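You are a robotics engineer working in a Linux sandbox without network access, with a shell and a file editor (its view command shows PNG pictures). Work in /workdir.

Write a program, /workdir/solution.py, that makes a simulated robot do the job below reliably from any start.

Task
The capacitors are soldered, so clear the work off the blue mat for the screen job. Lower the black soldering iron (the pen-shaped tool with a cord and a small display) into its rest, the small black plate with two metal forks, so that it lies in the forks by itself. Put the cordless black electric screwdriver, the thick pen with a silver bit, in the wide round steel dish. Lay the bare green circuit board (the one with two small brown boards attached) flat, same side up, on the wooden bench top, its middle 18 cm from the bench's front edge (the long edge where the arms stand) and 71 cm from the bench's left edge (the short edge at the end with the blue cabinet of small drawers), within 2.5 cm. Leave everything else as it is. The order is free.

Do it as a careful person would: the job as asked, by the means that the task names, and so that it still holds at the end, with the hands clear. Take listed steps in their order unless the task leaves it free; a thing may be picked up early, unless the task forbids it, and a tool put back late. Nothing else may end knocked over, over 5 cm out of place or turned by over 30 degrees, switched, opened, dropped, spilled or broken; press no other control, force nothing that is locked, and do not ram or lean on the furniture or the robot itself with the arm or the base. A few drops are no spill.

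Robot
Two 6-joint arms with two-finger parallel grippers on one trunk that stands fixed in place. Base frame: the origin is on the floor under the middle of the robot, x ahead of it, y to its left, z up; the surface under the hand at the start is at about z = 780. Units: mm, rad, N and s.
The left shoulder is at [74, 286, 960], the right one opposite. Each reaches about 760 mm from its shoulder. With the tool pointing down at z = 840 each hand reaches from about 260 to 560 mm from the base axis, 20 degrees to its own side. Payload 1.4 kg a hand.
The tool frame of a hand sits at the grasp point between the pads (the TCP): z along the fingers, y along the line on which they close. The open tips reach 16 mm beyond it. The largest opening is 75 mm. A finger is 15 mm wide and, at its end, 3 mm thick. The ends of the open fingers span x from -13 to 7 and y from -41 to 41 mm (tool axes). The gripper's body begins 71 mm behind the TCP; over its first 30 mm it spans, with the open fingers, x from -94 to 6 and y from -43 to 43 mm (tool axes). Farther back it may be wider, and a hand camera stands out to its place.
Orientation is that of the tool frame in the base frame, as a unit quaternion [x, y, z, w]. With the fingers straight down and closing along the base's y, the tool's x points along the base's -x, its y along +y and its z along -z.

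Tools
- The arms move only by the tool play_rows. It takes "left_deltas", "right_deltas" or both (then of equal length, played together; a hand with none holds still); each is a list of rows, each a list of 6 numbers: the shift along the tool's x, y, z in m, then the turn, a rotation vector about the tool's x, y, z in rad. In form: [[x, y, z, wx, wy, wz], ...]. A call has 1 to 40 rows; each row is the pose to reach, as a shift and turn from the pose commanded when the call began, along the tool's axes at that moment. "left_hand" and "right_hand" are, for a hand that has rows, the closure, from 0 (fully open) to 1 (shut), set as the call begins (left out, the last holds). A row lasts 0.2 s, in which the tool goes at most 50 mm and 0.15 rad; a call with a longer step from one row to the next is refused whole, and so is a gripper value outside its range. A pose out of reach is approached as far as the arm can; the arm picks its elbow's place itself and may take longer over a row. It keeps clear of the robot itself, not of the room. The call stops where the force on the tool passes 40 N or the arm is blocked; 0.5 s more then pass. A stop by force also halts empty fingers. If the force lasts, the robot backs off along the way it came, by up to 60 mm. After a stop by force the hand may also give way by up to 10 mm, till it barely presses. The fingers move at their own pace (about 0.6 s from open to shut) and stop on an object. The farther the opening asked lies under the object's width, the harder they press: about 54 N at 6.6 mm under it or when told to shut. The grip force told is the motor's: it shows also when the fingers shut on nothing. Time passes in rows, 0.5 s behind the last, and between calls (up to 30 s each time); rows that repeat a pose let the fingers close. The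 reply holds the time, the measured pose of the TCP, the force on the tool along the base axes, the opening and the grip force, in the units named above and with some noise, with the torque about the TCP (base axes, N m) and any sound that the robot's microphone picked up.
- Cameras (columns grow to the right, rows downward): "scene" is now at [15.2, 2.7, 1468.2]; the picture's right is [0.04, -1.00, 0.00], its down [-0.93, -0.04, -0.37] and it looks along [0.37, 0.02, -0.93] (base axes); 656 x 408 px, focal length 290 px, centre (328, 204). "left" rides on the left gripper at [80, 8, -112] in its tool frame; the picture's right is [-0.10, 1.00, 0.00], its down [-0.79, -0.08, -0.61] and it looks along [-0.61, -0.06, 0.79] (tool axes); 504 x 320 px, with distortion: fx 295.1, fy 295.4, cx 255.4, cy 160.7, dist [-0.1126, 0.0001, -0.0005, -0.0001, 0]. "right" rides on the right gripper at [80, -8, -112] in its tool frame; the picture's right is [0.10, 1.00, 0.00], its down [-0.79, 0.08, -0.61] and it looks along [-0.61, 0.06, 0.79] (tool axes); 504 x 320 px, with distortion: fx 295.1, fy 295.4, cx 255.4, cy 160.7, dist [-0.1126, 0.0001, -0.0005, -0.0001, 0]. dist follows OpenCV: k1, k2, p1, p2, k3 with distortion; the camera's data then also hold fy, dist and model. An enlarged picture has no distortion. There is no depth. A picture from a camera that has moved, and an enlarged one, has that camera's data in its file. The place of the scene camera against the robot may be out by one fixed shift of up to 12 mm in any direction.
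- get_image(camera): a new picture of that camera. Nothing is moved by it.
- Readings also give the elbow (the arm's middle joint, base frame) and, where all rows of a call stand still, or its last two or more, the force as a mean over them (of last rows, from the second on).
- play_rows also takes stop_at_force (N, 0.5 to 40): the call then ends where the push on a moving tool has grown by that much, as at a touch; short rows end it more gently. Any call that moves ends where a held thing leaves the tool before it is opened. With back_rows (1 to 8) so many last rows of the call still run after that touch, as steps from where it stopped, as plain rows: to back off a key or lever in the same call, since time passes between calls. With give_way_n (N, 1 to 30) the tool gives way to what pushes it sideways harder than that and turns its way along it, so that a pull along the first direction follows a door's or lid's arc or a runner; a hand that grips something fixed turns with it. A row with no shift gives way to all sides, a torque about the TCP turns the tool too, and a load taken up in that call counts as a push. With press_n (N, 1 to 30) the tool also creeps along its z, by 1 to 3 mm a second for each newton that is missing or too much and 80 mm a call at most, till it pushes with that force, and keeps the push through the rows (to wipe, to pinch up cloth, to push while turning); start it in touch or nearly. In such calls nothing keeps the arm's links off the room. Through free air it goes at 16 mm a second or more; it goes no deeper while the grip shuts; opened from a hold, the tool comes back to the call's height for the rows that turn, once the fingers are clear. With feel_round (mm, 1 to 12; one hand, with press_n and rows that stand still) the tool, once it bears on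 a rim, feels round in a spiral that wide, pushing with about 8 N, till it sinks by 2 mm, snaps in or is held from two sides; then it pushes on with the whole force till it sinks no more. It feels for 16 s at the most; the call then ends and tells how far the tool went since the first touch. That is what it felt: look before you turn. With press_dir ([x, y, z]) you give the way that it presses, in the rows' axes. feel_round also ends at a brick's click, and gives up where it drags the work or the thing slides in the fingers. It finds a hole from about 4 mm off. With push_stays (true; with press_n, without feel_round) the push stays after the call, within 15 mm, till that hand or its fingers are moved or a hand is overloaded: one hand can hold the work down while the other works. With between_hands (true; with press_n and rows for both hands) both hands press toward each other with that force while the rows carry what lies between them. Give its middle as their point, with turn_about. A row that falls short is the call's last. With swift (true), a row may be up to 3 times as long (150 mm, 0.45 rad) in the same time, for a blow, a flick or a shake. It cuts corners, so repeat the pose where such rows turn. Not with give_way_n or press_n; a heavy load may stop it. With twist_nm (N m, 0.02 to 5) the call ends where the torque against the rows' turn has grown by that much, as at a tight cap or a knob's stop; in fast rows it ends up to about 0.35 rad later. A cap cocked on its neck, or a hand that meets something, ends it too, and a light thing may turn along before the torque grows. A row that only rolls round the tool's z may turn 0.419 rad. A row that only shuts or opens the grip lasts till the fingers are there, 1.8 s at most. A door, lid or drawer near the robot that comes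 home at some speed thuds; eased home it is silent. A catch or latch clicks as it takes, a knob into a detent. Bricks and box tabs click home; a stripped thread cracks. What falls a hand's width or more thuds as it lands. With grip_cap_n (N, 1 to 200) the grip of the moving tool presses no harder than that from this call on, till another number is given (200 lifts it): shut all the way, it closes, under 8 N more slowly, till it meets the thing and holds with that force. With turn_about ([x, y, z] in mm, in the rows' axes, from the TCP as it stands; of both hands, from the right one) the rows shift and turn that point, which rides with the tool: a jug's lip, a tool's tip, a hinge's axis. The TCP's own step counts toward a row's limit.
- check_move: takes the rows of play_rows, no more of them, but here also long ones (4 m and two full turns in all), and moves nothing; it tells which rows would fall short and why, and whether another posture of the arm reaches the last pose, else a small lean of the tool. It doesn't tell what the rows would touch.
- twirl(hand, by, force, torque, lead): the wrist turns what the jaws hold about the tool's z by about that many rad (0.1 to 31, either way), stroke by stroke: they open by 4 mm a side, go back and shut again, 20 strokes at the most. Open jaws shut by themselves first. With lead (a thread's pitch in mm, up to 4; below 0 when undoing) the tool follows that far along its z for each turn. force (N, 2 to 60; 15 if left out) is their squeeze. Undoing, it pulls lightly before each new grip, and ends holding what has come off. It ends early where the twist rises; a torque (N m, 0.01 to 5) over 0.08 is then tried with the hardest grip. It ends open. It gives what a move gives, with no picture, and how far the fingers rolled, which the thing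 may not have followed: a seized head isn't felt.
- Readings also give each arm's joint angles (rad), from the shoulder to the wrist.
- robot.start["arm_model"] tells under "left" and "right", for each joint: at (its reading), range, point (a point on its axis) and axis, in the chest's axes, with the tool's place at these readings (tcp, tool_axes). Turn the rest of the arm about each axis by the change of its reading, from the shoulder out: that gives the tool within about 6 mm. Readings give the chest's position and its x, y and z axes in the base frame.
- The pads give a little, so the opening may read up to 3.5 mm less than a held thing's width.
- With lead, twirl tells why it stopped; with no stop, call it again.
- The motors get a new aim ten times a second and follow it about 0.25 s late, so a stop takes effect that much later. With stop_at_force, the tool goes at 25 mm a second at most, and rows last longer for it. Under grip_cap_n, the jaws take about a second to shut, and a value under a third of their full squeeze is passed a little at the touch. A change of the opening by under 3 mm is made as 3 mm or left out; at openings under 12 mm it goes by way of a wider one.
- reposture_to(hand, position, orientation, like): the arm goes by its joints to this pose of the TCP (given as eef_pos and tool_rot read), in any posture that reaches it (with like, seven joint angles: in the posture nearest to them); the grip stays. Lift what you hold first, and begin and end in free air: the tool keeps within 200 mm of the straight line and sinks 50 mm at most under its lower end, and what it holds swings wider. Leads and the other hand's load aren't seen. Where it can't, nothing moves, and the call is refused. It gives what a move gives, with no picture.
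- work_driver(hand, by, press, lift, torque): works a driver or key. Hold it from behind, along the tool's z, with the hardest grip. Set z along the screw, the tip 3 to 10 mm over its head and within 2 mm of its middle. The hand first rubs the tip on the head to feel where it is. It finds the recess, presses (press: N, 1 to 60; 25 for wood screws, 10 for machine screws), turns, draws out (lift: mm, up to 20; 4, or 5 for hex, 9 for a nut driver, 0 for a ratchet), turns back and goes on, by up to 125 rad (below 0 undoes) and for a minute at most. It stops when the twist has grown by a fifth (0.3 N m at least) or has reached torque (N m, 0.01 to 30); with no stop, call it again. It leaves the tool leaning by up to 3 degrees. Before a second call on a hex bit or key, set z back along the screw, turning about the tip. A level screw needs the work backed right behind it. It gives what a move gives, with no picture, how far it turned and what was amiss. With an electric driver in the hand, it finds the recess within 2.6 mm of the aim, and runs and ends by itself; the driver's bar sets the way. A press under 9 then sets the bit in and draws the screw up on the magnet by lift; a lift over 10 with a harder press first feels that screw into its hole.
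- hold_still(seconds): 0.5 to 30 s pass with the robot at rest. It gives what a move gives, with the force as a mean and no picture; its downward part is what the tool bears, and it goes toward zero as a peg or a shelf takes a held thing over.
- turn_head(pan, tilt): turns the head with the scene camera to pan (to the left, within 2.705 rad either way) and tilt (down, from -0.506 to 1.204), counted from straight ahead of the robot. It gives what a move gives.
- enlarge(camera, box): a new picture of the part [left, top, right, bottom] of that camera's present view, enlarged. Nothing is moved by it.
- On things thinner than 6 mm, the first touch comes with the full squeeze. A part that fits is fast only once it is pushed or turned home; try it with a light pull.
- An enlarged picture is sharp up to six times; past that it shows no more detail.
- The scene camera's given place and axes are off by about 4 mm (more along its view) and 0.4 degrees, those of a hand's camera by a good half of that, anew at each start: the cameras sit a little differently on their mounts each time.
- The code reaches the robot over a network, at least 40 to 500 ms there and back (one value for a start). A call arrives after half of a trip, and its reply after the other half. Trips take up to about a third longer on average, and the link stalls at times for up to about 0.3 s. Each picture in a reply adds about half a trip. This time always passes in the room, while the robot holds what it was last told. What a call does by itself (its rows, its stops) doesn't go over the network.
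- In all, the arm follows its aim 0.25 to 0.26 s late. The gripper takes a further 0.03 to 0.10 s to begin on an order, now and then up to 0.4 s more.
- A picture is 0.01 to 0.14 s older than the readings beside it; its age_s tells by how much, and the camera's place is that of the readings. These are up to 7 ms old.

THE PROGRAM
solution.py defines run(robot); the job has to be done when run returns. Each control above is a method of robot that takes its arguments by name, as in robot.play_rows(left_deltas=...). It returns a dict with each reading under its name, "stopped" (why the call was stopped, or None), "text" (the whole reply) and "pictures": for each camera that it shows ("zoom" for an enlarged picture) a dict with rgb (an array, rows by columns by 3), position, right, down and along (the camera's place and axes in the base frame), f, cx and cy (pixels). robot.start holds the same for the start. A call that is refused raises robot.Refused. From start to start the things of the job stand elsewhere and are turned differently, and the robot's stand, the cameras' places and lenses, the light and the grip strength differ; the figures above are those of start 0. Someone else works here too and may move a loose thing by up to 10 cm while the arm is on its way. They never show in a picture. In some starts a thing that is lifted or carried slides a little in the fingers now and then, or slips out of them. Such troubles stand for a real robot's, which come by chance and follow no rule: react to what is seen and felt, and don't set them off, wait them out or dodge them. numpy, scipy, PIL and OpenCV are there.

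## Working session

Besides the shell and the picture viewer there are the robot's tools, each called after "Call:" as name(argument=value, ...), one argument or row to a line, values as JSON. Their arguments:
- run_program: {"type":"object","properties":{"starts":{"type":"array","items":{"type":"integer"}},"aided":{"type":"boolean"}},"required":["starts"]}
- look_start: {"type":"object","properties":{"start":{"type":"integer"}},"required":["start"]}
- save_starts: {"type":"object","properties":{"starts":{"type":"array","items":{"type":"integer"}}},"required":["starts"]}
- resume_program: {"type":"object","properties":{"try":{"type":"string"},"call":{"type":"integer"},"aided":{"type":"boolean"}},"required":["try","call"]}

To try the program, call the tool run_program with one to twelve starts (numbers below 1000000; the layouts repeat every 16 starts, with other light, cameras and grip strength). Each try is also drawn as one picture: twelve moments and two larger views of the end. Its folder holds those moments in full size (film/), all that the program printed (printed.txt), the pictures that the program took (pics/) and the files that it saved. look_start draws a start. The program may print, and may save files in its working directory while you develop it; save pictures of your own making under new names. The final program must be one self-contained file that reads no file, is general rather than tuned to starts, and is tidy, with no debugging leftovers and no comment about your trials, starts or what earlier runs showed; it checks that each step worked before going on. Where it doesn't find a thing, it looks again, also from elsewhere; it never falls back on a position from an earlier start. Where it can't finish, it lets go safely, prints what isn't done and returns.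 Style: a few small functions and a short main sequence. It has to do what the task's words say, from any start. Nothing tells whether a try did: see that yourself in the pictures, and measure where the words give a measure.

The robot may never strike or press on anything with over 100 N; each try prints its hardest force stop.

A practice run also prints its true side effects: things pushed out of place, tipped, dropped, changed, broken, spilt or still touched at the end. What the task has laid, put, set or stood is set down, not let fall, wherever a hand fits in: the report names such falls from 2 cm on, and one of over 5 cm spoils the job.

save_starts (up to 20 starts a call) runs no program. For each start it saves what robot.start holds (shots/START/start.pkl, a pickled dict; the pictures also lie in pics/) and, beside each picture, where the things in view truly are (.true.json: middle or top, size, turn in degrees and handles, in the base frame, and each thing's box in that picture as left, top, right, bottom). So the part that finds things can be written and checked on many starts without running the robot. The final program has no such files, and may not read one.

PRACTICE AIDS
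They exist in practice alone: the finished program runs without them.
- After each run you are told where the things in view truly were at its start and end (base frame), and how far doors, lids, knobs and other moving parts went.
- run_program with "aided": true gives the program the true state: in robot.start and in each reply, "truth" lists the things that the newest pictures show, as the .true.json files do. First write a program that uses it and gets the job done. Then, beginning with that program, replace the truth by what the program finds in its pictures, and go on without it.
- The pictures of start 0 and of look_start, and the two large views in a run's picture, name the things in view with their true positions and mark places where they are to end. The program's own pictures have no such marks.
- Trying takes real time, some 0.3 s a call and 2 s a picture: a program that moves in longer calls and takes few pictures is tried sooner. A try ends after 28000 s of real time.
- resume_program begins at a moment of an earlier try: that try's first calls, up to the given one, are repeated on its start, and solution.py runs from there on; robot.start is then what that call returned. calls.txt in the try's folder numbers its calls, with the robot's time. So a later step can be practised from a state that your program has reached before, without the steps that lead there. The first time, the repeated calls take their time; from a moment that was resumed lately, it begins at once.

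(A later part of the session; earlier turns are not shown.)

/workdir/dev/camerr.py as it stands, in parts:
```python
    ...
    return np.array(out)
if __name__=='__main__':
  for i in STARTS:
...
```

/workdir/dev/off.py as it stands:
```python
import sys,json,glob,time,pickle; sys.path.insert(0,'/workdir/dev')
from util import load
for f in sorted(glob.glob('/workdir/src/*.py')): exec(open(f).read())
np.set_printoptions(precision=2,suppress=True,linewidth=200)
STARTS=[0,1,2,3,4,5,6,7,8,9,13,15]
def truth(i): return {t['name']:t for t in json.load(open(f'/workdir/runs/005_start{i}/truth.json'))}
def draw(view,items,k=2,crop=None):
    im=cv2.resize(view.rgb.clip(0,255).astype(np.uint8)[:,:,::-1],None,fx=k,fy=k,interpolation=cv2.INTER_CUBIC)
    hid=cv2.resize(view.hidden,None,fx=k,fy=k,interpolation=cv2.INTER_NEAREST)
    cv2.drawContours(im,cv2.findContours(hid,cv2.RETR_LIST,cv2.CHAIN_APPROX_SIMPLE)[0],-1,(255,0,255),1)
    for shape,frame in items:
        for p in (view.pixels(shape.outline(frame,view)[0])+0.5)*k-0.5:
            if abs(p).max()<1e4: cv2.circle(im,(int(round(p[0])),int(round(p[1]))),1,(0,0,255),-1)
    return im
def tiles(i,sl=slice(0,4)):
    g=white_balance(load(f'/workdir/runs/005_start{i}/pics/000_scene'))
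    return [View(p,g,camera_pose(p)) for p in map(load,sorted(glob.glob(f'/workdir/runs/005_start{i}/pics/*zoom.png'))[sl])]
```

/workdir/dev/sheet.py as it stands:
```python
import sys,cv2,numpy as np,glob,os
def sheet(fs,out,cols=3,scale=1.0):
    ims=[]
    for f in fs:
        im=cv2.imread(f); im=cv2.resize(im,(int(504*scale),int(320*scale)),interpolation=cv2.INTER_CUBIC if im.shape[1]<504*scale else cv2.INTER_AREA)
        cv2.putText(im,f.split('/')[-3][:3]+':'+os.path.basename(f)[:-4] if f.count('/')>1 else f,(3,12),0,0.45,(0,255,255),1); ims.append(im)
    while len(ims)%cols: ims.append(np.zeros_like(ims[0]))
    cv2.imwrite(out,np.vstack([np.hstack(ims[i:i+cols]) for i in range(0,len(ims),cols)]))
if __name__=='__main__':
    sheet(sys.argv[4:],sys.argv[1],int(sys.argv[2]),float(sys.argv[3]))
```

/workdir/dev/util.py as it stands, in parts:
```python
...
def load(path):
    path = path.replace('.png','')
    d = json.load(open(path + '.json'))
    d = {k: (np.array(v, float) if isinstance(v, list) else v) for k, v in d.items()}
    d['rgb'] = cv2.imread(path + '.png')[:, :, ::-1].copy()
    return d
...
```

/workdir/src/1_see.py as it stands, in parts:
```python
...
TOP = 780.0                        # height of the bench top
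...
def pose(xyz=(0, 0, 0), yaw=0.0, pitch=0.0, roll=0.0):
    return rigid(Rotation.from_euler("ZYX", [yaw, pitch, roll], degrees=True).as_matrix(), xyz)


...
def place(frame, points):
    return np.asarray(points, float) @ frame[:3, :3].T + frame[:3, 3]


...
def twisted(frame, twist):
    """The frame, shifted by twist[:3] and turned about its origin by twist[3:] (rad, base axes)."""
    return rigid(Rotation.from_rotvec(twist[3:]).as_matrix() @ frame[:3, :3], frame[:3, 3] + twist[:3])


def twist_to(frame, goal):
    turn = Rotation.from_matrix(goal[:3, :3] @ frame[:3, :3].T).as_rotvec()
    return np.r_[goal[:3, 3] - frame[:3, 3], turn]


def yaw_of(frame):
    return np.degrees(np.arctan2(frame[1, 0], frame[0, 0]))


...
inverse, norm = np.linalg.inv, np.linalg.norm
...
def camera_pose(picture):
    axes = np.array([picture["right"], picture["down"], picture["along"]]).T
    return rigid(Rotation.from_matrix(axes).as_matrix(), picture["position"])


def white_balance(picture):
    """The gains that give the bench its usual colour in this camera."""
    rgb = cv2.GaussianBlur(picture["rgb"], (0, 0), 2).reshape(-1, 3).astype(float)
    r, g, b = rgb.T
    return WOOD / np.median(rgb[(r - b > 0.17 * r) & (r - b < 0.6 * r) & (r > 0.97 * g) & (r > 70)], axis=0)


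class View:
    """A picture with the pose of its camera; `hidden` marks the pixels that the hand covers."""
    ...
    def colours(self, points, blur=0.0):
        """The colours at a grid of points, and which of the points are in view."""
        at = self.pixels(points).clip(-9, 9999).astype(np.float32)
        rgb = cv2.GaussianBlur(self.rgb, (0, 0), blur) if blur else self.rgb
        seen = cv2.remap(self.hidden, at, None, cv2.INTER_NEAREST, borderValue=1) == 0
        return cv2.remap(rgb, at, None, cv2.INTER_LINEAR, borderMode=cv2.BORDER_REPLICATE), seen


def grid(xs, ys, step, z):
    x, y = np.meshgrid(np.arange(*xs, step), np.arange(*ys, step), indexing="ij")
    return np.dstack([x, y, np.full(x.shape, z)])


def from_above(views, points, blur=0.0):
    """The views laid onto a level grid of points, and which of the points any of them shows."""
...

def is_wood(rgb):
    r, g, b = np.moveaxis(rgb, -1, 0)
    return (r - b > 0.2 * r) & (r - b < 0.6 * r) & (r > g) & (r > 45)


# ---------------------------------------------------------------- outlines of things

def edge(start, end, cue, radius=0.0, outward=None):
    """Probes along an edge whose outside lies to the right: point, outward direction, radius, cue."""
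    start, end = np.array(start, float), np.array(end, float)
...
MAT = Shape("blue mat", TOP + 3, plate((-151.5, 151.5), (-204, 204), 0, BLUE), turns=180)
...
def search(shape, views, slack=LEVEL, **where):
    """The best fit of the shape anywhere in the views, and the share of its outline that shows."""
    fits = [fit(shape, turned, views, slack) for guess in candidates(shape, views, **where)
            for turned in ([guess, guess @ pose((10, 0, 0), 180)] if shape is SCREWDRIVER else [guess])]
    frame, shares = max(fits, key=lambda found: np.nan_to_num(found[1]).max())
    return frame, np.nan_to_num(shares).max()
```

View /workdir/v/a.png

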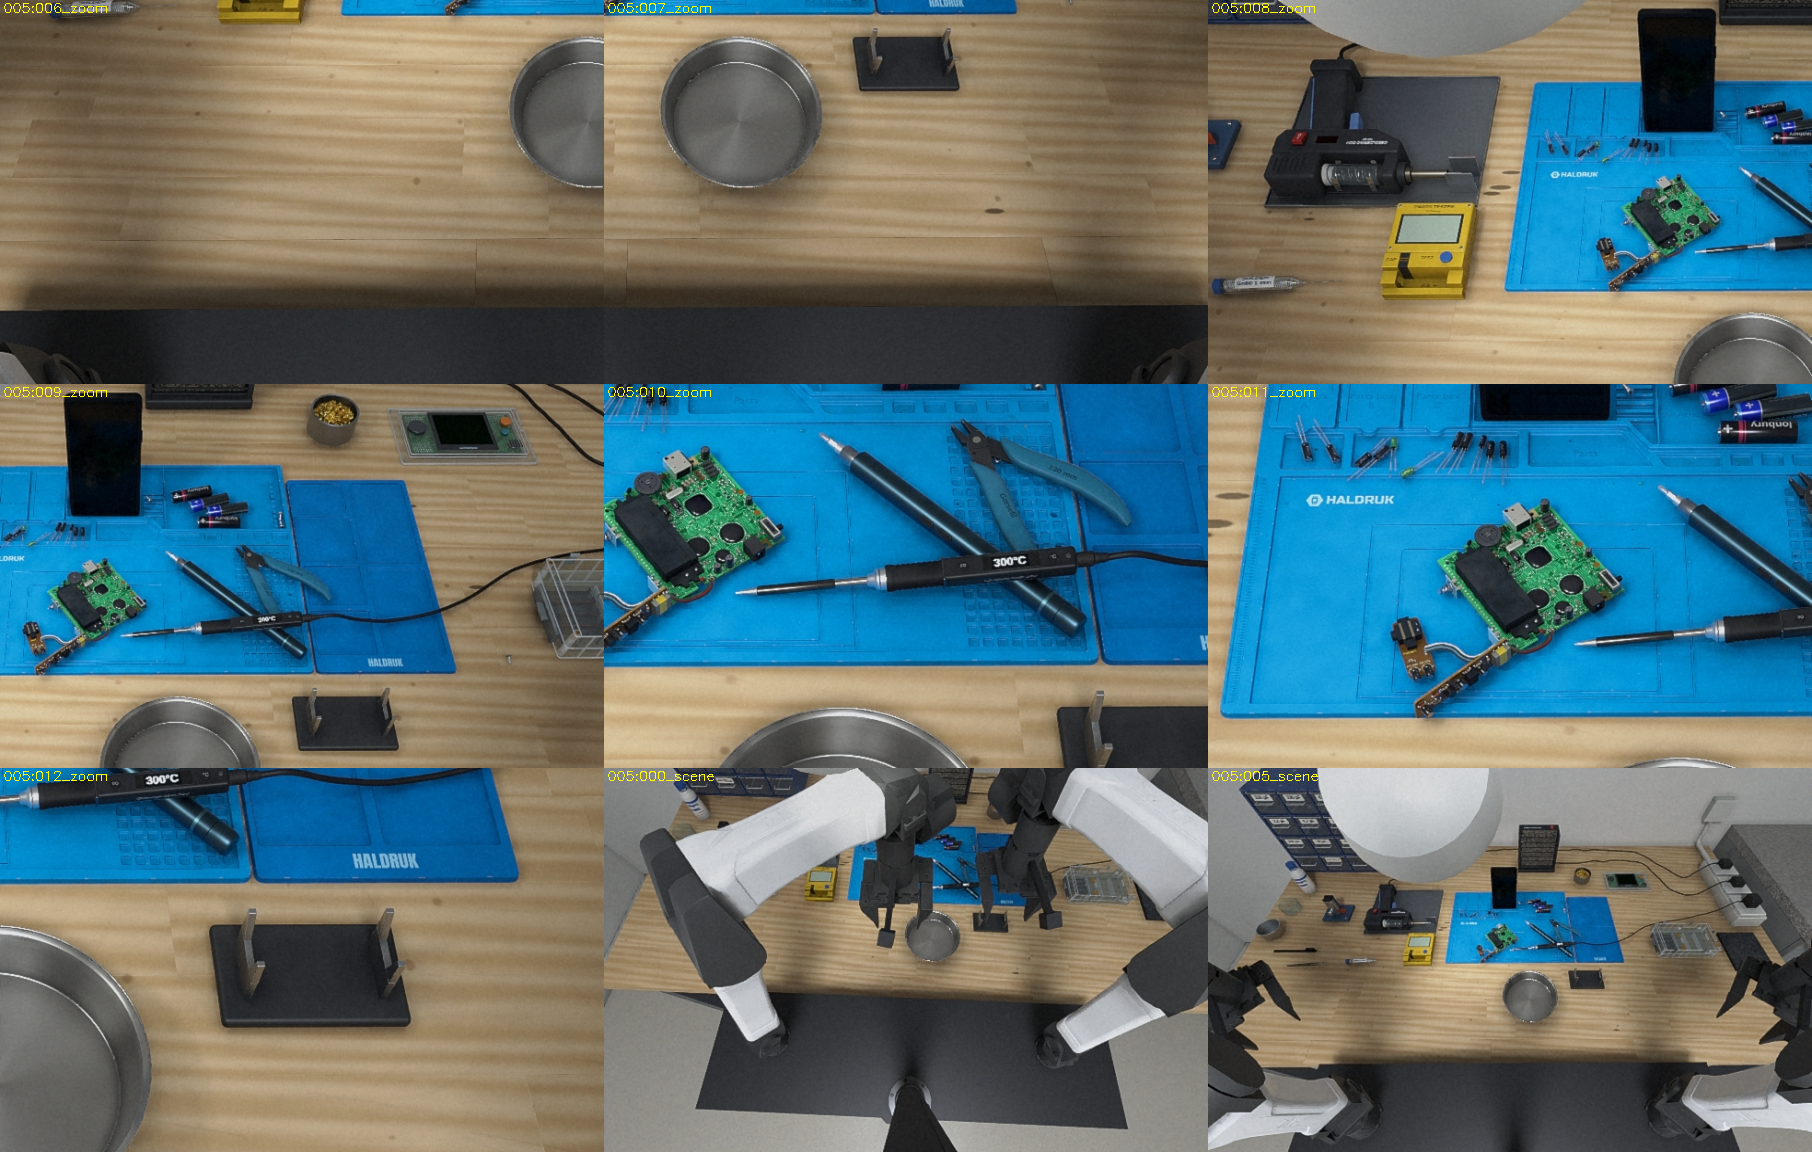

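```bash
cd /workdir && p=runs/005_start0/pics; python3 dev/sheet.py v/a.png 3 1.25 $p/016_scene.png $p/025_right.png $p/029_right.png $p/032_right.png $p/036_right.png $p/039_right.png $p/044_left.png $p/048_left.png $p/052_left.png; cat runs/006_start0/log.txt | cut -c1-200 | head -30
```

```text
go t 2.4 err [0.2 0.5 3.9] [ 0.  -0.6 -0.2] z 933.9 F [-0.3, 0.2, 2.0] None
   wait t 3.5 err [0.1 0.3 3.9] [ 0.  -0.6 -0.3] z 933.9 F [-0.5, 0.1, 1.3] None
   wait t 5.6 err [0.1 0.3 3.8] [ 0.  -0.6 -0.3] z 933.8 F [-0.7, 0.7, 0.9] None
go t 7.2 err [ 1.1 -3.6  3.9] [ 0.1 -0.3 -0.4] z 890.9 F [4.9, 2.3, 0.3] None
   wait t 8.2 err [ 1.5 -2.4  3.6] [ 0.1 -0.4 -0.4] z 890.6 F [-2.8, -0.3, -0.3] None
   wait t 10.3 err [ 1.5 -2.4  3.6] [ 0.1 -0.4 -0.4] z 890.6 F [-2.1, -1.6, 1.5] None
go t 11.3 err [ 2.3 -1.4  7.4] [ 0.1 -0.7 -0.3] z 854.4 F [2.4, 1.2, 2.5] None
   wait t 12.4 err [ 2.2 -1.5  7.4] [ 0.1 -0.7 -0.3] z 854.4 F [0.1, 0.1, 0.8] None
   wait t 14.5 err [ 2.1 -1.5  7.2] [ 0.1 -0.5 -0.3] z 854.2 F [0.5, 1.0, 1.9] None
go t 15.9 err [ 1.9  0.7 -2.5] [-0.6  0.1  0.2] z 889.5 F [4.3, 1.2, -0.8] None
   wait t 16.9 err [ 1.9  0.5 -2.6] [-0.6  0.2  0. ] z 889.4 F [4.0, 1.4, -0.7] None
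   wait t 19.0 err [ 1.8  0.5 -2.5] [-0.6  0.2  0. ] z 889.5 F [2.6, 1.0, 1.2] None
go t 22.8 err [-2.1  3.   3.1] [ 0.2 -0.2  0.6] z 863.1 F [-5.6, -0.2, 0.2] None
   wait t 23.9 err [-2.   3.   3.2] [ 0.2 -0.2  0.6] z 863.2 F [-5.6, -0.6, 0.4] None
   wait t 26.0 err [-1.9  2.9  3.2] [ 0.2 -0.2  0.6] z 863.2 F [-5.5, 0.4, -1.1] None
slow t 28.0 err [2.3 2.5 7.5] [ 0.2 -0.5  0.6] z 837.5 F [-0.1, 0.3, 1.9] None
   wait t 29.1 err [2.2 2.5 7.5] [ 0.2 -0.5  0.6] z 837.5 F [-0.1, 0.5, 2.5] None
   wait t 31.1 err [2.1 2.4 7.3] [ 0.2 -0.5  0.6] z 837.3 F [0.9, 0.3, 2.2] None
y+1 t 31.9 err [2.2 2.  6.8] [ 0.2 -0.5  0.6] z 836.8 F [-0.8, 0.2, 2.1] None
y+1 t 32.7 err [2.1 1.4 6.8] [ 0.2 -0.5  0.6] z 836.8 F [-1.1, -0.7, 2.1] None
y+1 t 33.5 err [2.1 1.  6.5] [ 0.2 -0.5  0.6] z 836.5 F [-1.9, -0.4, 2.2] None
y+1 t 34.3 err [2.1 0.5 6.4] [ 0.1 -0.5  0.5] z 836.4 F [-0.4, -0.3, 1.6] None
y+1 t 35.1 err [2.1 0.  6.4] [ 0.2 -0.5  0.5] z 836.4 F [-1.6, -0.2, 1.5] None
x+1 t 35.9 err [0.6 0.1 5.1] [ 0.1 -0.4  0.5] z 835.1 F [-0.1, -1.0, 0.7] None
x+1 t 36.7 err [-0.3  0.   3.1] [ 0.1 -0.2  0.5] z 833.1 F [-5.7, -0.1, 0.2] None
x+1 t 37.5 err [-1.3  0.   3.2] [ 0.1 -0.2  0.5] z 833.2 F [-5.5, -1.3, 1.0] None
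x+1 t 38.3 err [-0.3  0.2  4.1] [ 0.2 -0.4  0.5] z 834.1 F [-5.9, -0.9, 0.1] None
x+1 t 39.1 err [0.1 0.4 3.5] [ 0.2 -0.5  0.5] z 833.5 F [-8.8, -1.1, 0.4] None
z-2 828 t 39.9 err [-0.2  0.3  4.3] [ 0.1 -0.3  0.5] z 832.3 F [-3.4, -0.3, 1.5] None
z-2 826 t 40.7 err [-0.2  0.5  5.4] [ 0.1 -0.2  0.5] z 831.4 F [-3.1, -1.1, 0.7] None
```

View /workdir/v/a.png

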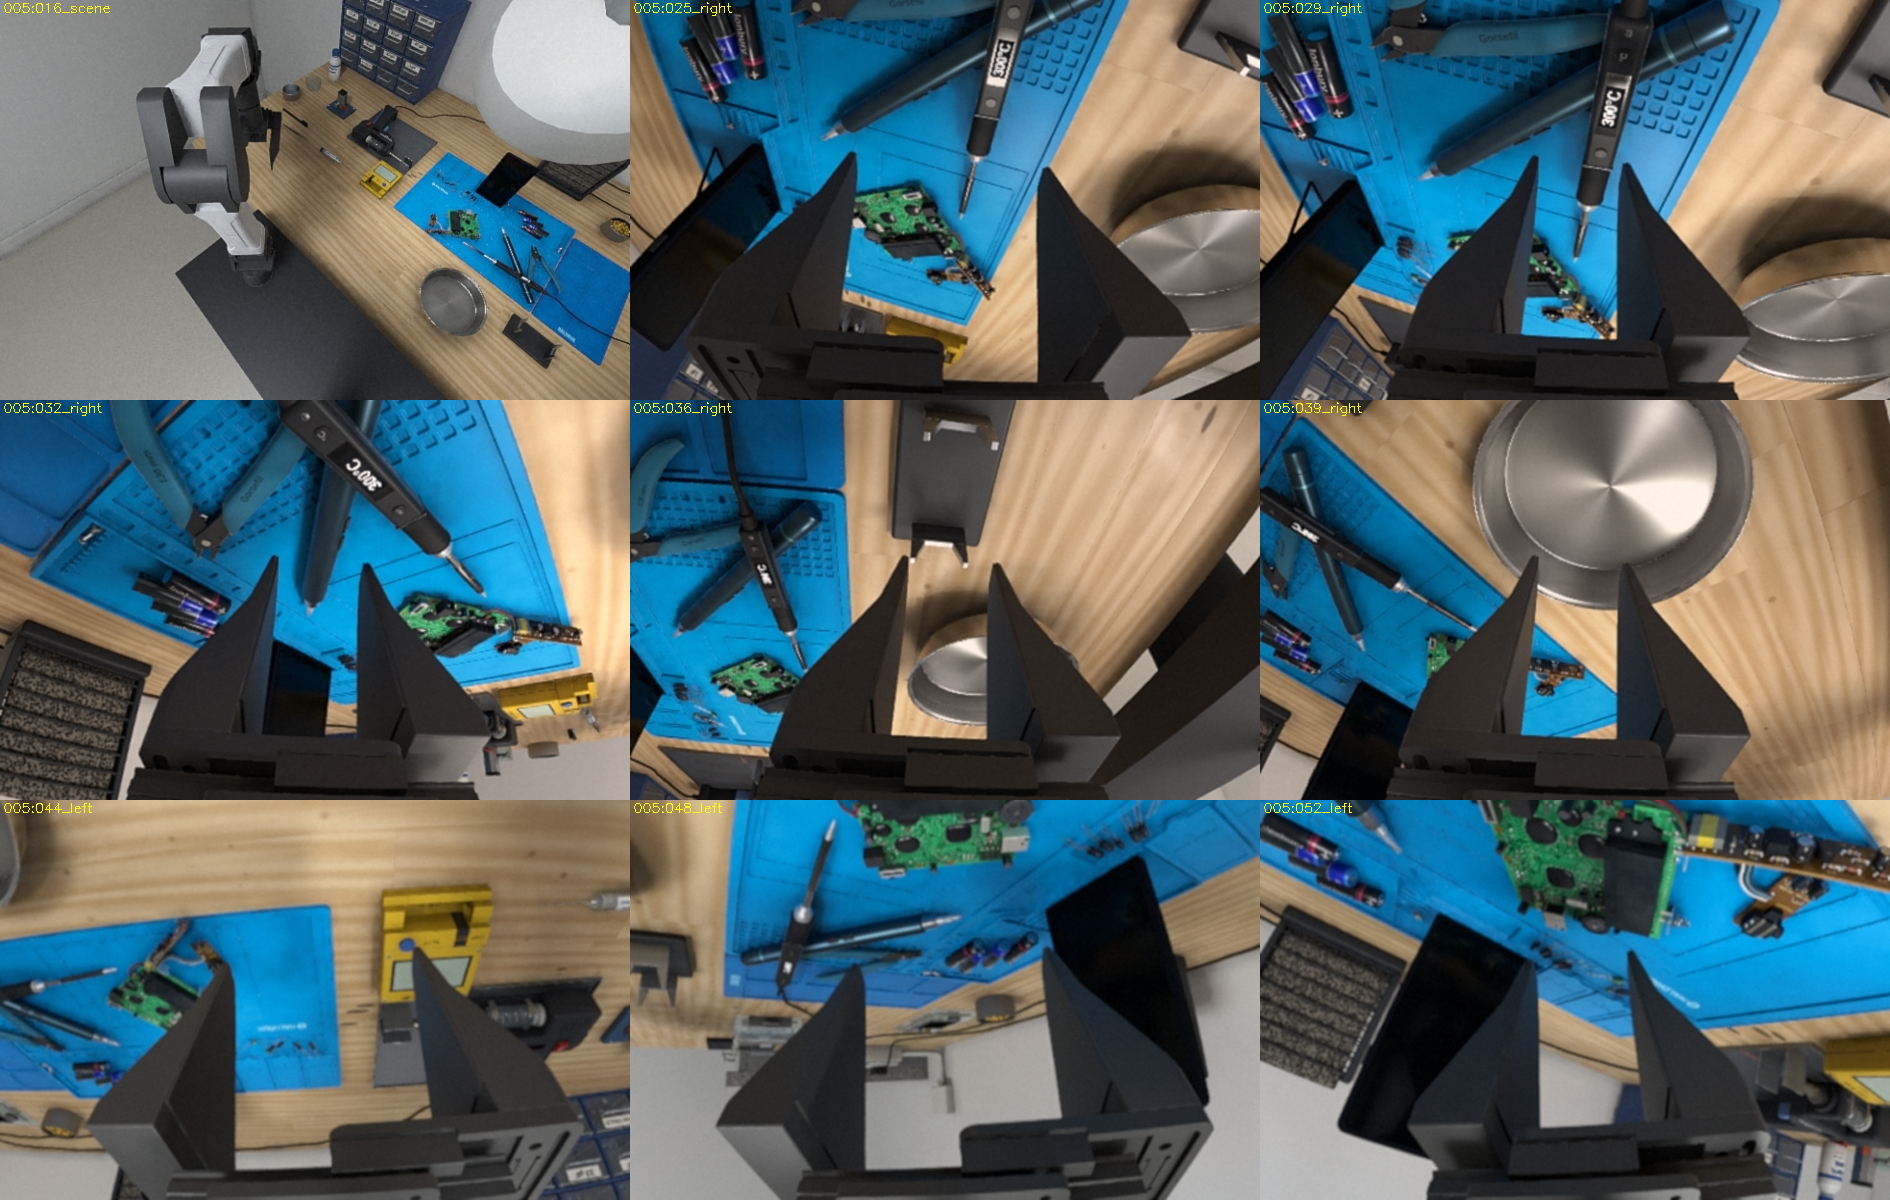

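```bash
cd /workdir && cat > src/2_plan.py <<'EOF'


# ---------------------------------------------------------------- the plan of the bench

def texture(rgb, seen):
    """The fine pattern of the bare bench and mat, freed of the lighting, and where it shows."""
    def mean(values, width):
        return cv2.GaussianBlur(values * bare, (0, 0), width) / (cv2.GaussianBlur(bare, (0, 0), width) + 1e-3)

    smooth = cv2.GaussianBlur(rgb, (0, 0), 0.7)
    bare = ((is_wood(smooth) | is_mat(smooth)) & seen).astype(np.float32)
    bare = cv2.erode(cv2.morphologyEx(bare, cv2.MORPH_CLOSE, np.ones((3, 3))), np.ones((3, 3)))
    r, g, b = np.moveaxis(rgb, -1, 0)
    layers = []
    for layer, floor in ((np.log(g + b + 20), 0.015), ((b - r) / (b + r + 20), 0.05)):
        detail = mean(layer, 1) - mean(layer, 4)
        layers.append(detail / np.sqrt(mean(detail ** 2, 6) + floor ** 2) * bare)
    return np.dstack(layers), bare


class Plan:
    """The pattern of the bench from above, against which a hand's picture is matched."""

    def __init__(self, views):
        self.levels = {}
        for step in (4, 2, 1):
            points = grid((150, 850), (-480, 520), step, TOP + 1.5)
            self.levels[step] = (points, *texture(*from_above(views, points, 0.4 * step)))

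    def overlay(self, view, step):
        """The points of the plan near the camera, with pattern and mask from the plan and from the view."""
        points, pattern, bare = self.levels[step]
        height = view.camera[2, 3] - TOP
        near = norm(points - view.camera[:3, 3], axis=-1) < 1.6 * height + 130
        window = tuple(slice(index.min(), index.max()) for index in np.nonzero(near))
        rgb, seen = view.colours(points[window], max(0.3, 0.3 * step * view.focal[0] / (height + 30)))
        return points[window], pattern[window], bare[window], *texture(rgb, seen & near[window])

    def jump(self, view, reach=12):
        """Moves the view's camera to the best match among coarse shifts and turns."""
        start, matches = view.camera, []
        for yaw in (-4, 0, 4):
            view.camera = twisted(start, np.radians([0, 0, 0, 0, 0, yaw]))
            _, pattern, _, shown, _ = self.overlay(view, 4)
            scores = cv2.matchTemplate(cv2.copyMakeBorder(pattern, *[reach] * 4, cv2.BORDER_CONSTANT), shown, cv2.TM_CCORR)
            x, y = 4.0 * (np.array(np.unravel_index(scores.argmax(), scores.shape)) - reach)
            lean = 0.6 / (start[2, 3] - TOP)
            matches.append((scores.max(), twisted(view.camera, np.array([0.4 * x, 0.4 * y, 0, lean * y, -lean * x, 0]))))
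        view.camera = max(matches, key=lambda match: match[0])[1]

    def slide(self, view, step):
        """Moves the view's camera one Gauss-Newton step toward the plan; gives the match from 0 to 1."""
        def mean(values):
            return cv2.GaussianBlur(values.sum(-1) * both, (0, 0), 8)

        points, pattern, bare, shown, shown_bare = self.overlay(view, step)
        both = bare * shown_bare
        match = mean(shown * pattern) / np.sqrt(mean(shown ** 2) * mean(pattern ** 2) + 0.003)
        use = cv2.erode(both, np.ones((3, 3))) > 0
        if use.sum() * step ** 2 < 3000:
            return 0.0
        rays = points[use] - view.camera[:3, 3]
        along_x, along_y = (slope[use] for slope in np.gradient((shown + pattern) / 2, step, axis=(0, 1)))
        slopes = np.stack([along_x, along_y, -(along_x * rays[:, :1] + along_y * rays[:, 1:2]) / rays[:, 2:]], -1)
        effect = np.concatenate([slopes, np.cross(rays[:, None], slopes)], -1).reshape(-1, 6)
        miss = (shown - pattern)[use]
        weighted = effect.T * (np.clip(match[use, None] + 0.2, 0.05, 1) ** 2 / (1 + miss ** 2)).ravel()
        damping = np.diag([0.05] * 3 + [1e3] * 3)
        view.camera = twisted(view.camera, 1.5 * np.linalg.solve(weighted @ effect + damping, weighted @ miss.ravel()))
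        return match[use].mean()

    def locate(self, view):
        """Corrects the pose of the view's camera, if the view matches the plan; tells whether it does."""
        start = view.camera
        for coarse in (False, True):
            if coarse:
                self.jump(view)
            match = [self.slide(view, step) for step in [4] * 7 + [2] * 5 + [1] * 3][-1]
            self.match = match, coarse
            if match > 0.35 and norm(view.camera[:3, 3] - start[:3, 3]) < 45:
                return True
            view.camera = start
        return False
EOF
python3 - <<'EOF'
import re
s=open('/workdir/src/1_see.py').read()
s=s.replace('''def is_wood(rgb):
    r, g, b = np.moveaxis(rgb, -1, 0)
    return (r - b > 0.2 * r) & (r - b < 0.6 * r) & (r > g) & (r > 45)
''','''def is_wood(rgb):
    r, g, b = np.moveaxis(rgb, -1, 0)
    return (r - b > 0.17 * r) & (r - b < 0.62 * r) & (r > g) & (r > 45)


def is_mat(rgb):
    r, g, b = np.moveaxis(rgb, -1, 0)
    return (b - r > 0.5 * b) & (b > 75) & (b > g)
''')
open('/workdir/src/1_see.py','w').write(s)
EOF
cat >> dev/off.py <<'EOF'
def calibrated(i):
    "scene views (4 tiles + 3 zooms) shifted into the true frame by the mat"
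    import os
    V=tiles(i,slice(0,7)); T=truth(i); o=np.array(T['green circuit board']['centre'])-[560,37,789]
    fn=f'/workdir/v/cam{i}.npy'
    if not os.path.exists(fn):
        m,s=search(MAT,V[:4],np.array([20,20,20,.01,.01,5]),count=1)
        y=(yaw_of(m)+90)%180-90
        np.save(fn,pose([622+o[0],4+o[1],MAT.height])@inverse(pose(m[:3,3],y))@V[0].camera)
    for v in V: v.camera=np.load(fn)@inverse(tiles0[i])@v.camera
    return V,T,o
class _T0(dict):
    def __missing__(s,i):
        s[i]=tiles(i,slice(0,1))[0].camera; return s[i]
tiles0=_T0()
def hands(i,side):
    fs=sorted(glob.glob(f'/workdir/runs/005_start{i}/pics/*_{side}.png')); g=white_balance(load(fs[1]))
    return [View(p,g,camera_pose(p)) for p in map(load,fs)]
EOF
cat > dev/t2.py <<'EOF'
exec(open('/workdir/dev/off.py').read())
for i in STARTS[:int(sys.argv[1])]:
    V,T,o=calibrated(i); t=time.time(); P=Plan(V[:4]); print('start',i,'plan %.1fs'%(time.time()-t))
    out={}
    for side in ('right','left'):
        for k,v in enumerate(hands(i,side)):
            c0=v.camera; t=time.time(); ok=P.locate(v); tw=twist_to(c0,v.camera); out[side,k]=v.camera if ok else None
            print('  ',side,k,ok,'%.2f'%P.match[0],P.match[1],tw[:3].round(1),np.degrees(tw[3:]).round(1),'%.1fs'%(time.time()-t))
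    pickle.dump(out,open(f'/workdir/v/reg{i}.pkl','wb'))
EOF
python3 dev/t2.py 3; python3 -c "
import json;print(json.load(open('/workdir/runs/005_start0/pics/006_zoom.json')));print(json.load(open('/workdir/runs/005_start0/pics/005_scene.json')))"
```

```text
start 0 plan 0.5s
   right 0 True 0.71 False [  5.1 -10.2   4.5] [-2.7  2.6  3. ] 1.0s
   right 1 True 0.57 False [ 10.4 -11.    4.8] [-2.4  3.1  2.8] 0.7s
   right 2 True 0.42 True [ 15.2 -12.1   2.2] [-3.6  3.1  2.3] 1.3s
   right 3 True 0.36 True [15.  -8.9  2.4] [-4.   3.4  2.1] 1.2s
   right 4 True 0.41 False [ 10.1 -11.6   1.9] [-3.5  3.4  2.7] 0.5s
   right 5 True 0.63 False [12.9 -6.5  1.5] [-2.3  3.   3.1] 0.6s
   right 6 True 0.62 False [ 13.8 -13.5   4.9] [-4.1  2.1  2.8] 0.7s
   left 0 True 0.70 False [-6.3 -6.3  2.1] [ 0.1 -1.9  0.6] 1.1s
   left 1 True 0.68 False [-5.8 -4.   0.8] [ 0.7 -2.   1.1] 0.7s
   left 2 True 0.43 False [-3.   3.8  3.5] [ 0.1 -0.3  1.1] 0.6s
   left 3 False 0.11 True [0. 0. 0.] [0. 0. 0.] 0.9s
start 1 plan 0.4s
   right 0 True 0.71 False [-1.2 -3.6  4.2] [ 0.6 -0.  -2.3] 0.9s
   right 1 True 0.61 False [-5.4 -5.6  4.3] [ 0.7  0.4 -2.5] 0.6s
   right 2 True 0.54 False [-5.4 -9.   2.2] [ 0.9  1.3 -2.3] 0.7s
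   right 3 True 0.55 False [-4.9 -8.4  2.5] [ 0.8  1.5 -2.2] 0.6s
   right 4 True 0.52 False [-4.6 -5.5  2.4] [ 1.2  1.4 -1.5] 0.6s
   right 5 True 0.61 False [ -5.1 -10.1   3.5] [ 0.7  0.7 -2.5] 0.6s
   right 6 True 0.73 False [-4.6 -6.4  4.7] [ 0.4  0.9 -2. ] 0.6s
   left 0 True 0.58 False [ 4.8 12.6 14.3] [-2.4  0.1 -3.2] 1.1s
   left 1 True 0.70 False [-4.5 -0.9  3.6] [-0.5 -2.7 -3.3] 0.7s
   left 2 True 0.41 False [5.7 4.7 7.9] [ 0.  -3.2 -3.2] 0.6s
   left 3 True 0.46 False [-7.6  3.9  0.7] [ 0.7 -3.  -3.5] 0.5s
start 2 plan 0.4s
   right 0 True 0.63 False [-7.7  2.7 -3.5] [ 1.4 -1.3 -0.4] 1.0s
   right 1 True 0.51 False [-6.9 -4.7 -1.3] [ 0.9 -1.3 -0.3] 0.7s
   right 2 True 0.55 False [-4.6 -2.4 -0.2] [ 0.7 -0.6 -0. ] 0.7s
   right 3 True 0.54 False [-4.6 -3.  -1.8] [ 0.9 -0.4 -0.1] 0.6s
   right 4 True 0.48 False [-0.5 -1.2 -0.1] [0.7 0.2 0.5] 0.6s
   right 5 True 0.57 False [-6.6 -5.7 -1.6] [ 1.1 -1.  -0.3] 0.6s
   right 6 True 0.71 False [-6.9  2.8 -2.4] [1.4 0.1 0.1] 0.6s
   left 0 True 0.72 False [-6.2 -2.2 -3.6] [-0.8 -1.2  1. ] 1.1s
   left 1 True 0.71 False [-3.6 -1.2 -4.4] [-0.5 -1.6  1.2] 0.7s
   left 2 True 0.47 False [-1.   2.1 -0.3] [-0.8 -0.3  0.6] 0.5s
   left 3 True 0.42 False [ 1.2  1.8 -2. ] [-1.  -1.3  0.3] 0.5s
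{'position': [30.9, -0.1, 1481.8], 'right': [-0.0014, -1.0, 0.0], 'down': [-0.8407, 0.0012, -0.5415], 'along': [0.5415, -0.0008, -0.8407], 'f': 848.9, 'cx': 576.9, 'cy': 6.3, 'age_s': 0.046}
{'position': [30.9, -0.1, 1481.8], 'right': [-0.0014, -1.0, 0.0], 'down': [-0.8407, 0.0012, -0.5415], 'along': [0.5415, -0.0008, -0.8407], 'f': 289.9, 'cx': 328.0, 'cy': 204.0, 'age_s': 0.049}
```

```bash
cd /workdir && python3 dev/t2.py 12 > v/reg.txt; grep -c True v/reg.txt; grep "False 0" v/reg.txt; cat > dev/t3.py <<'EOF'
exec(open('/workdir/dev/off.py').read())
def orth(v,frame,xs,ys,z,res=0.2):
    g=grid(xs,ys,res,z).transpose(1,0,2)[::-1]
    rgb,seen=v.colours(place(frame,g)); return rgb,seen
def label(im,xs,ys,res=0.2):
    im=(255*(im.clip(0,255)/255)**0.7).astype(np.uint8)[:,:,::-1].copy()
    for x in range(xs[0],xs[1],10):
        cv2.putText(im,str(x),(int((x-xs[0])/res)-8,12),0,0.35,(0,255,255))
        for y in range(ys[0],ys[1],10): cv2.circle(im,(int((x-xs[0])/res),int((ys[1]-y)/res)),1,(0,0,255),-1)
    for y in range(ys[0],ys[1],10): cv2.putText(im,str(y),(1,int((ys[1]-y)/res)+4),0,0.35,(0,255,255))
    return im
if __name__=='__main__':
  xs,ys=(-60,60),(-60,60); acc={}
  for i in STARTS:
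    V,T,o=calibrated(i); R=pickle.load(open(f'/workdir/v/reg{i}.pkl','rb'))
    F=pose([560+o[0],37+o[1],0],-55)
    vs={'scene':V[5]}
    for side,k in(('left',3),('right',2)):
        if R[side,k] is not None:
            v=hands(i,side)[k]; v.camera=R[side,k]; vs[side]=v
    for n,v in vs.items():
        for z in (787,794):
            rgb,seen=orth(v,F,xs,ys,z); a=acc.setdefault((n,z),[0,0]); a[0]=a[0]+rgb*seen[...,None]; a[1]=a[1]+seen[...,None]
  cv2.imwrite('v/a.png',np.vstack([np.hstack([label(acc[n,z][0]/(acc[n,z][1]+1e-3),xs,ys) for n in('scene','left','right')]) for z in(787,794)]))
EOF
python3 dev/t3.py
```

```text
132
   left 3 False 0.11 True [0. 0. 0.] [0. 0. 0.] 0.9s
   right 6 False 0.16 True [0. 0. 0.] [0. 0. 0.] 1.3s
```

View /workdir/v/a.png

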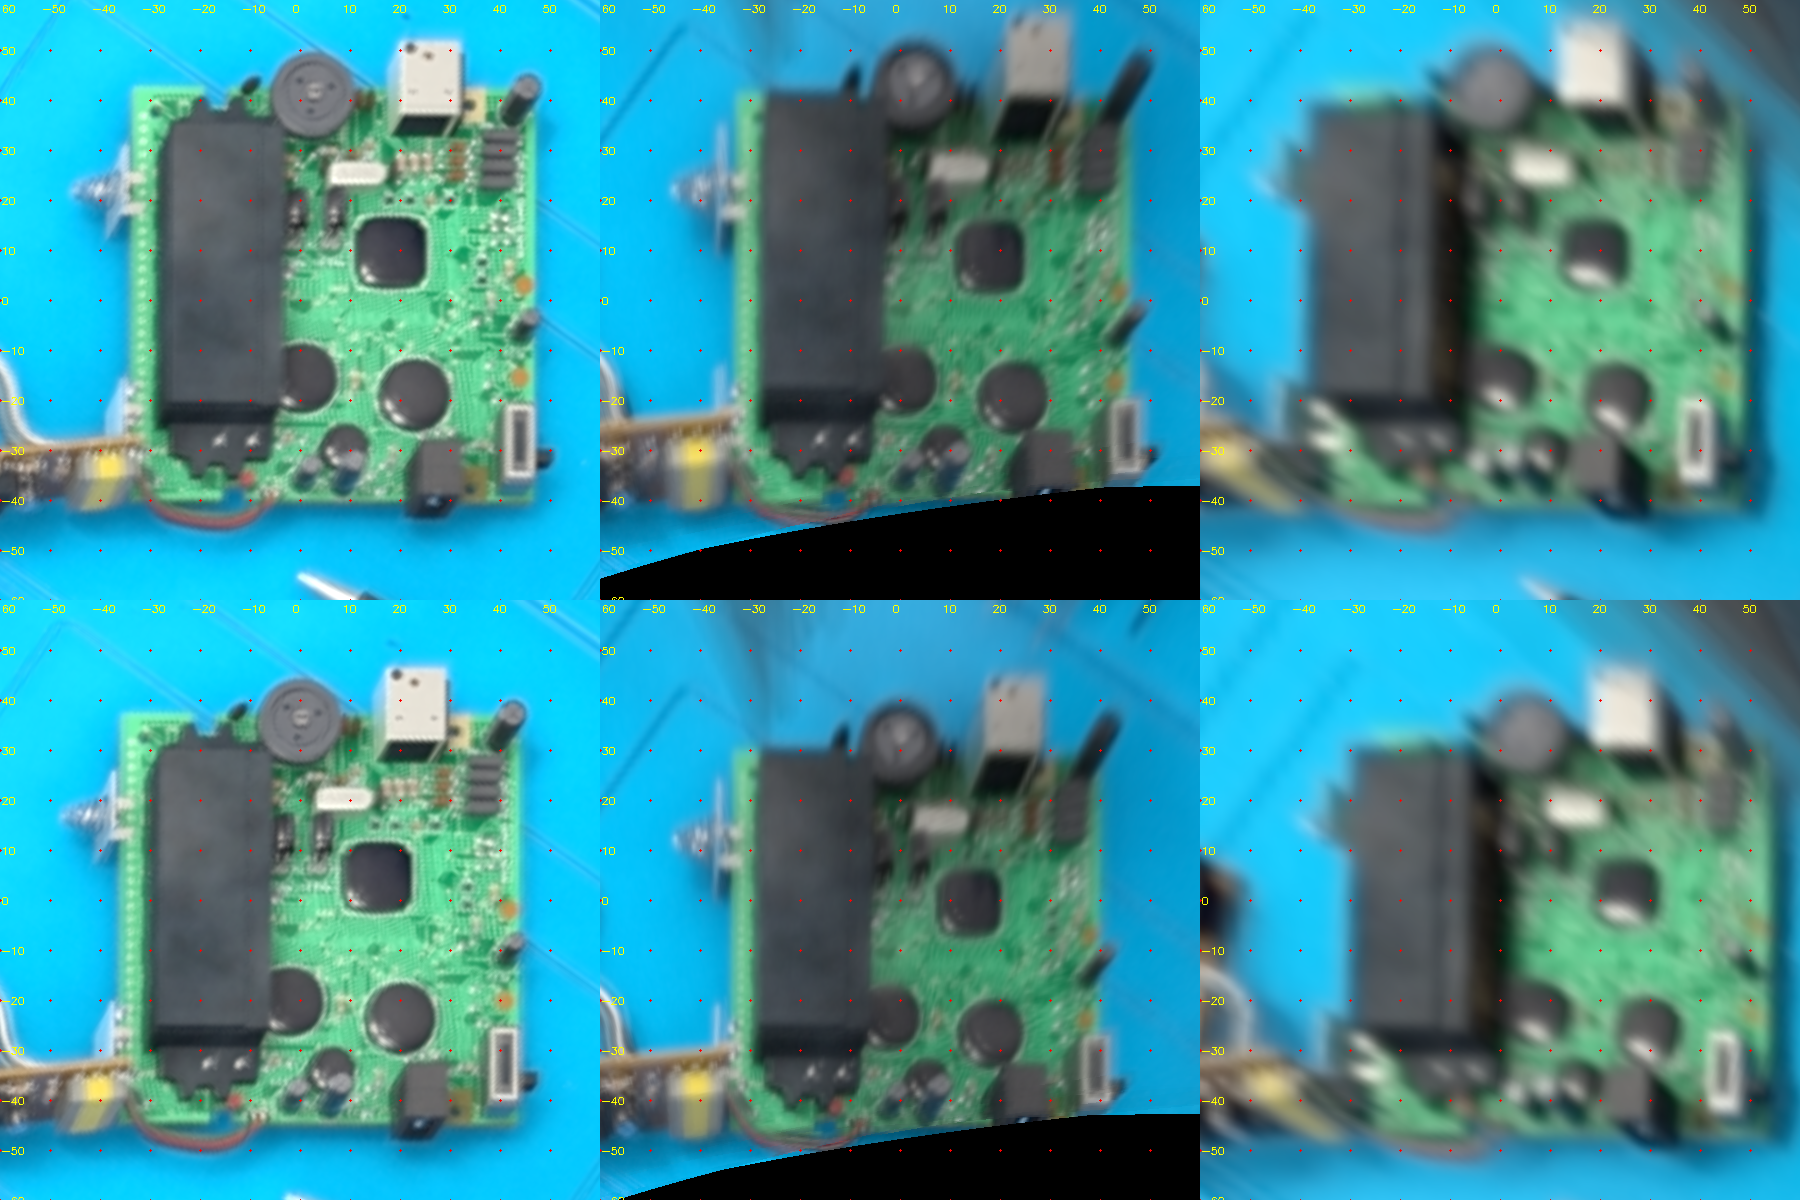

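```bash
cd /workdir && cat > dev/t4.py <<'EOF'
__name__='x'; exec(open('/workdir/dev/t3.py').read())
acc={}
A=((-125,125),(-16,16))
for i in STARTS:
    V,T,o=calibrated(i); R=pickle.load(open(f'/workdir/v/reg{i}.pkl','rb')); H=hands(i,'right')
    for k,v in enumerate(H):
        if R['right',k] is not None: v.camera=R['right',k]
    for name,F,vs in(('iron',pose([519+o[0],-100+o[1],797],-89,-7.8),[V[4],H[2],H[3],H[4]]),('sd',pose([552+o[0],-124+o[1],790],-135),[V[4],H[2],H[4]])):
        for n,v in enumerate(vs):
            d=place(inverse(F),v.camera[:3,3]); G=F@pose(roll=np.degrees(np.arctan2(-d[1],d[2])))
            rgb,seen=orth(v,G,*A,0,0.14); a=acc.setdefault((name,n),[0,0]); a[0]=a[0]+rgb*seen[...,None]; a[1]=a[1]+seen[...,None]
ims=[label(a[0]/(a[1]+1e-3),(-125,125),(-16,16),0.14) for a in acc.values()]
def lab(im):
    im=(255*(im.clip(0,255)/255)**0.7).astype(np.uint8)[:,:,::-1].copy()
    for x in range(-120,125,10):
        cv2.putText(im,str(x),(int((x+125)/.14)-8,12),0,0.35,(0,255,255))
        for y in (-10,0,10): cv2.circle(im,(int((x+125)/.14),int((16-y)/.14)),1,(0,0,255),-1)
    return im[15:-15] if 0 else im
cv2.imwrite('v/a.png',np.vstack([lab(a[0]/(a[1]+1e-3)) for a in acc.values()]))
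EOF
python3 dev/t4.py
```

```text
(no output)
```

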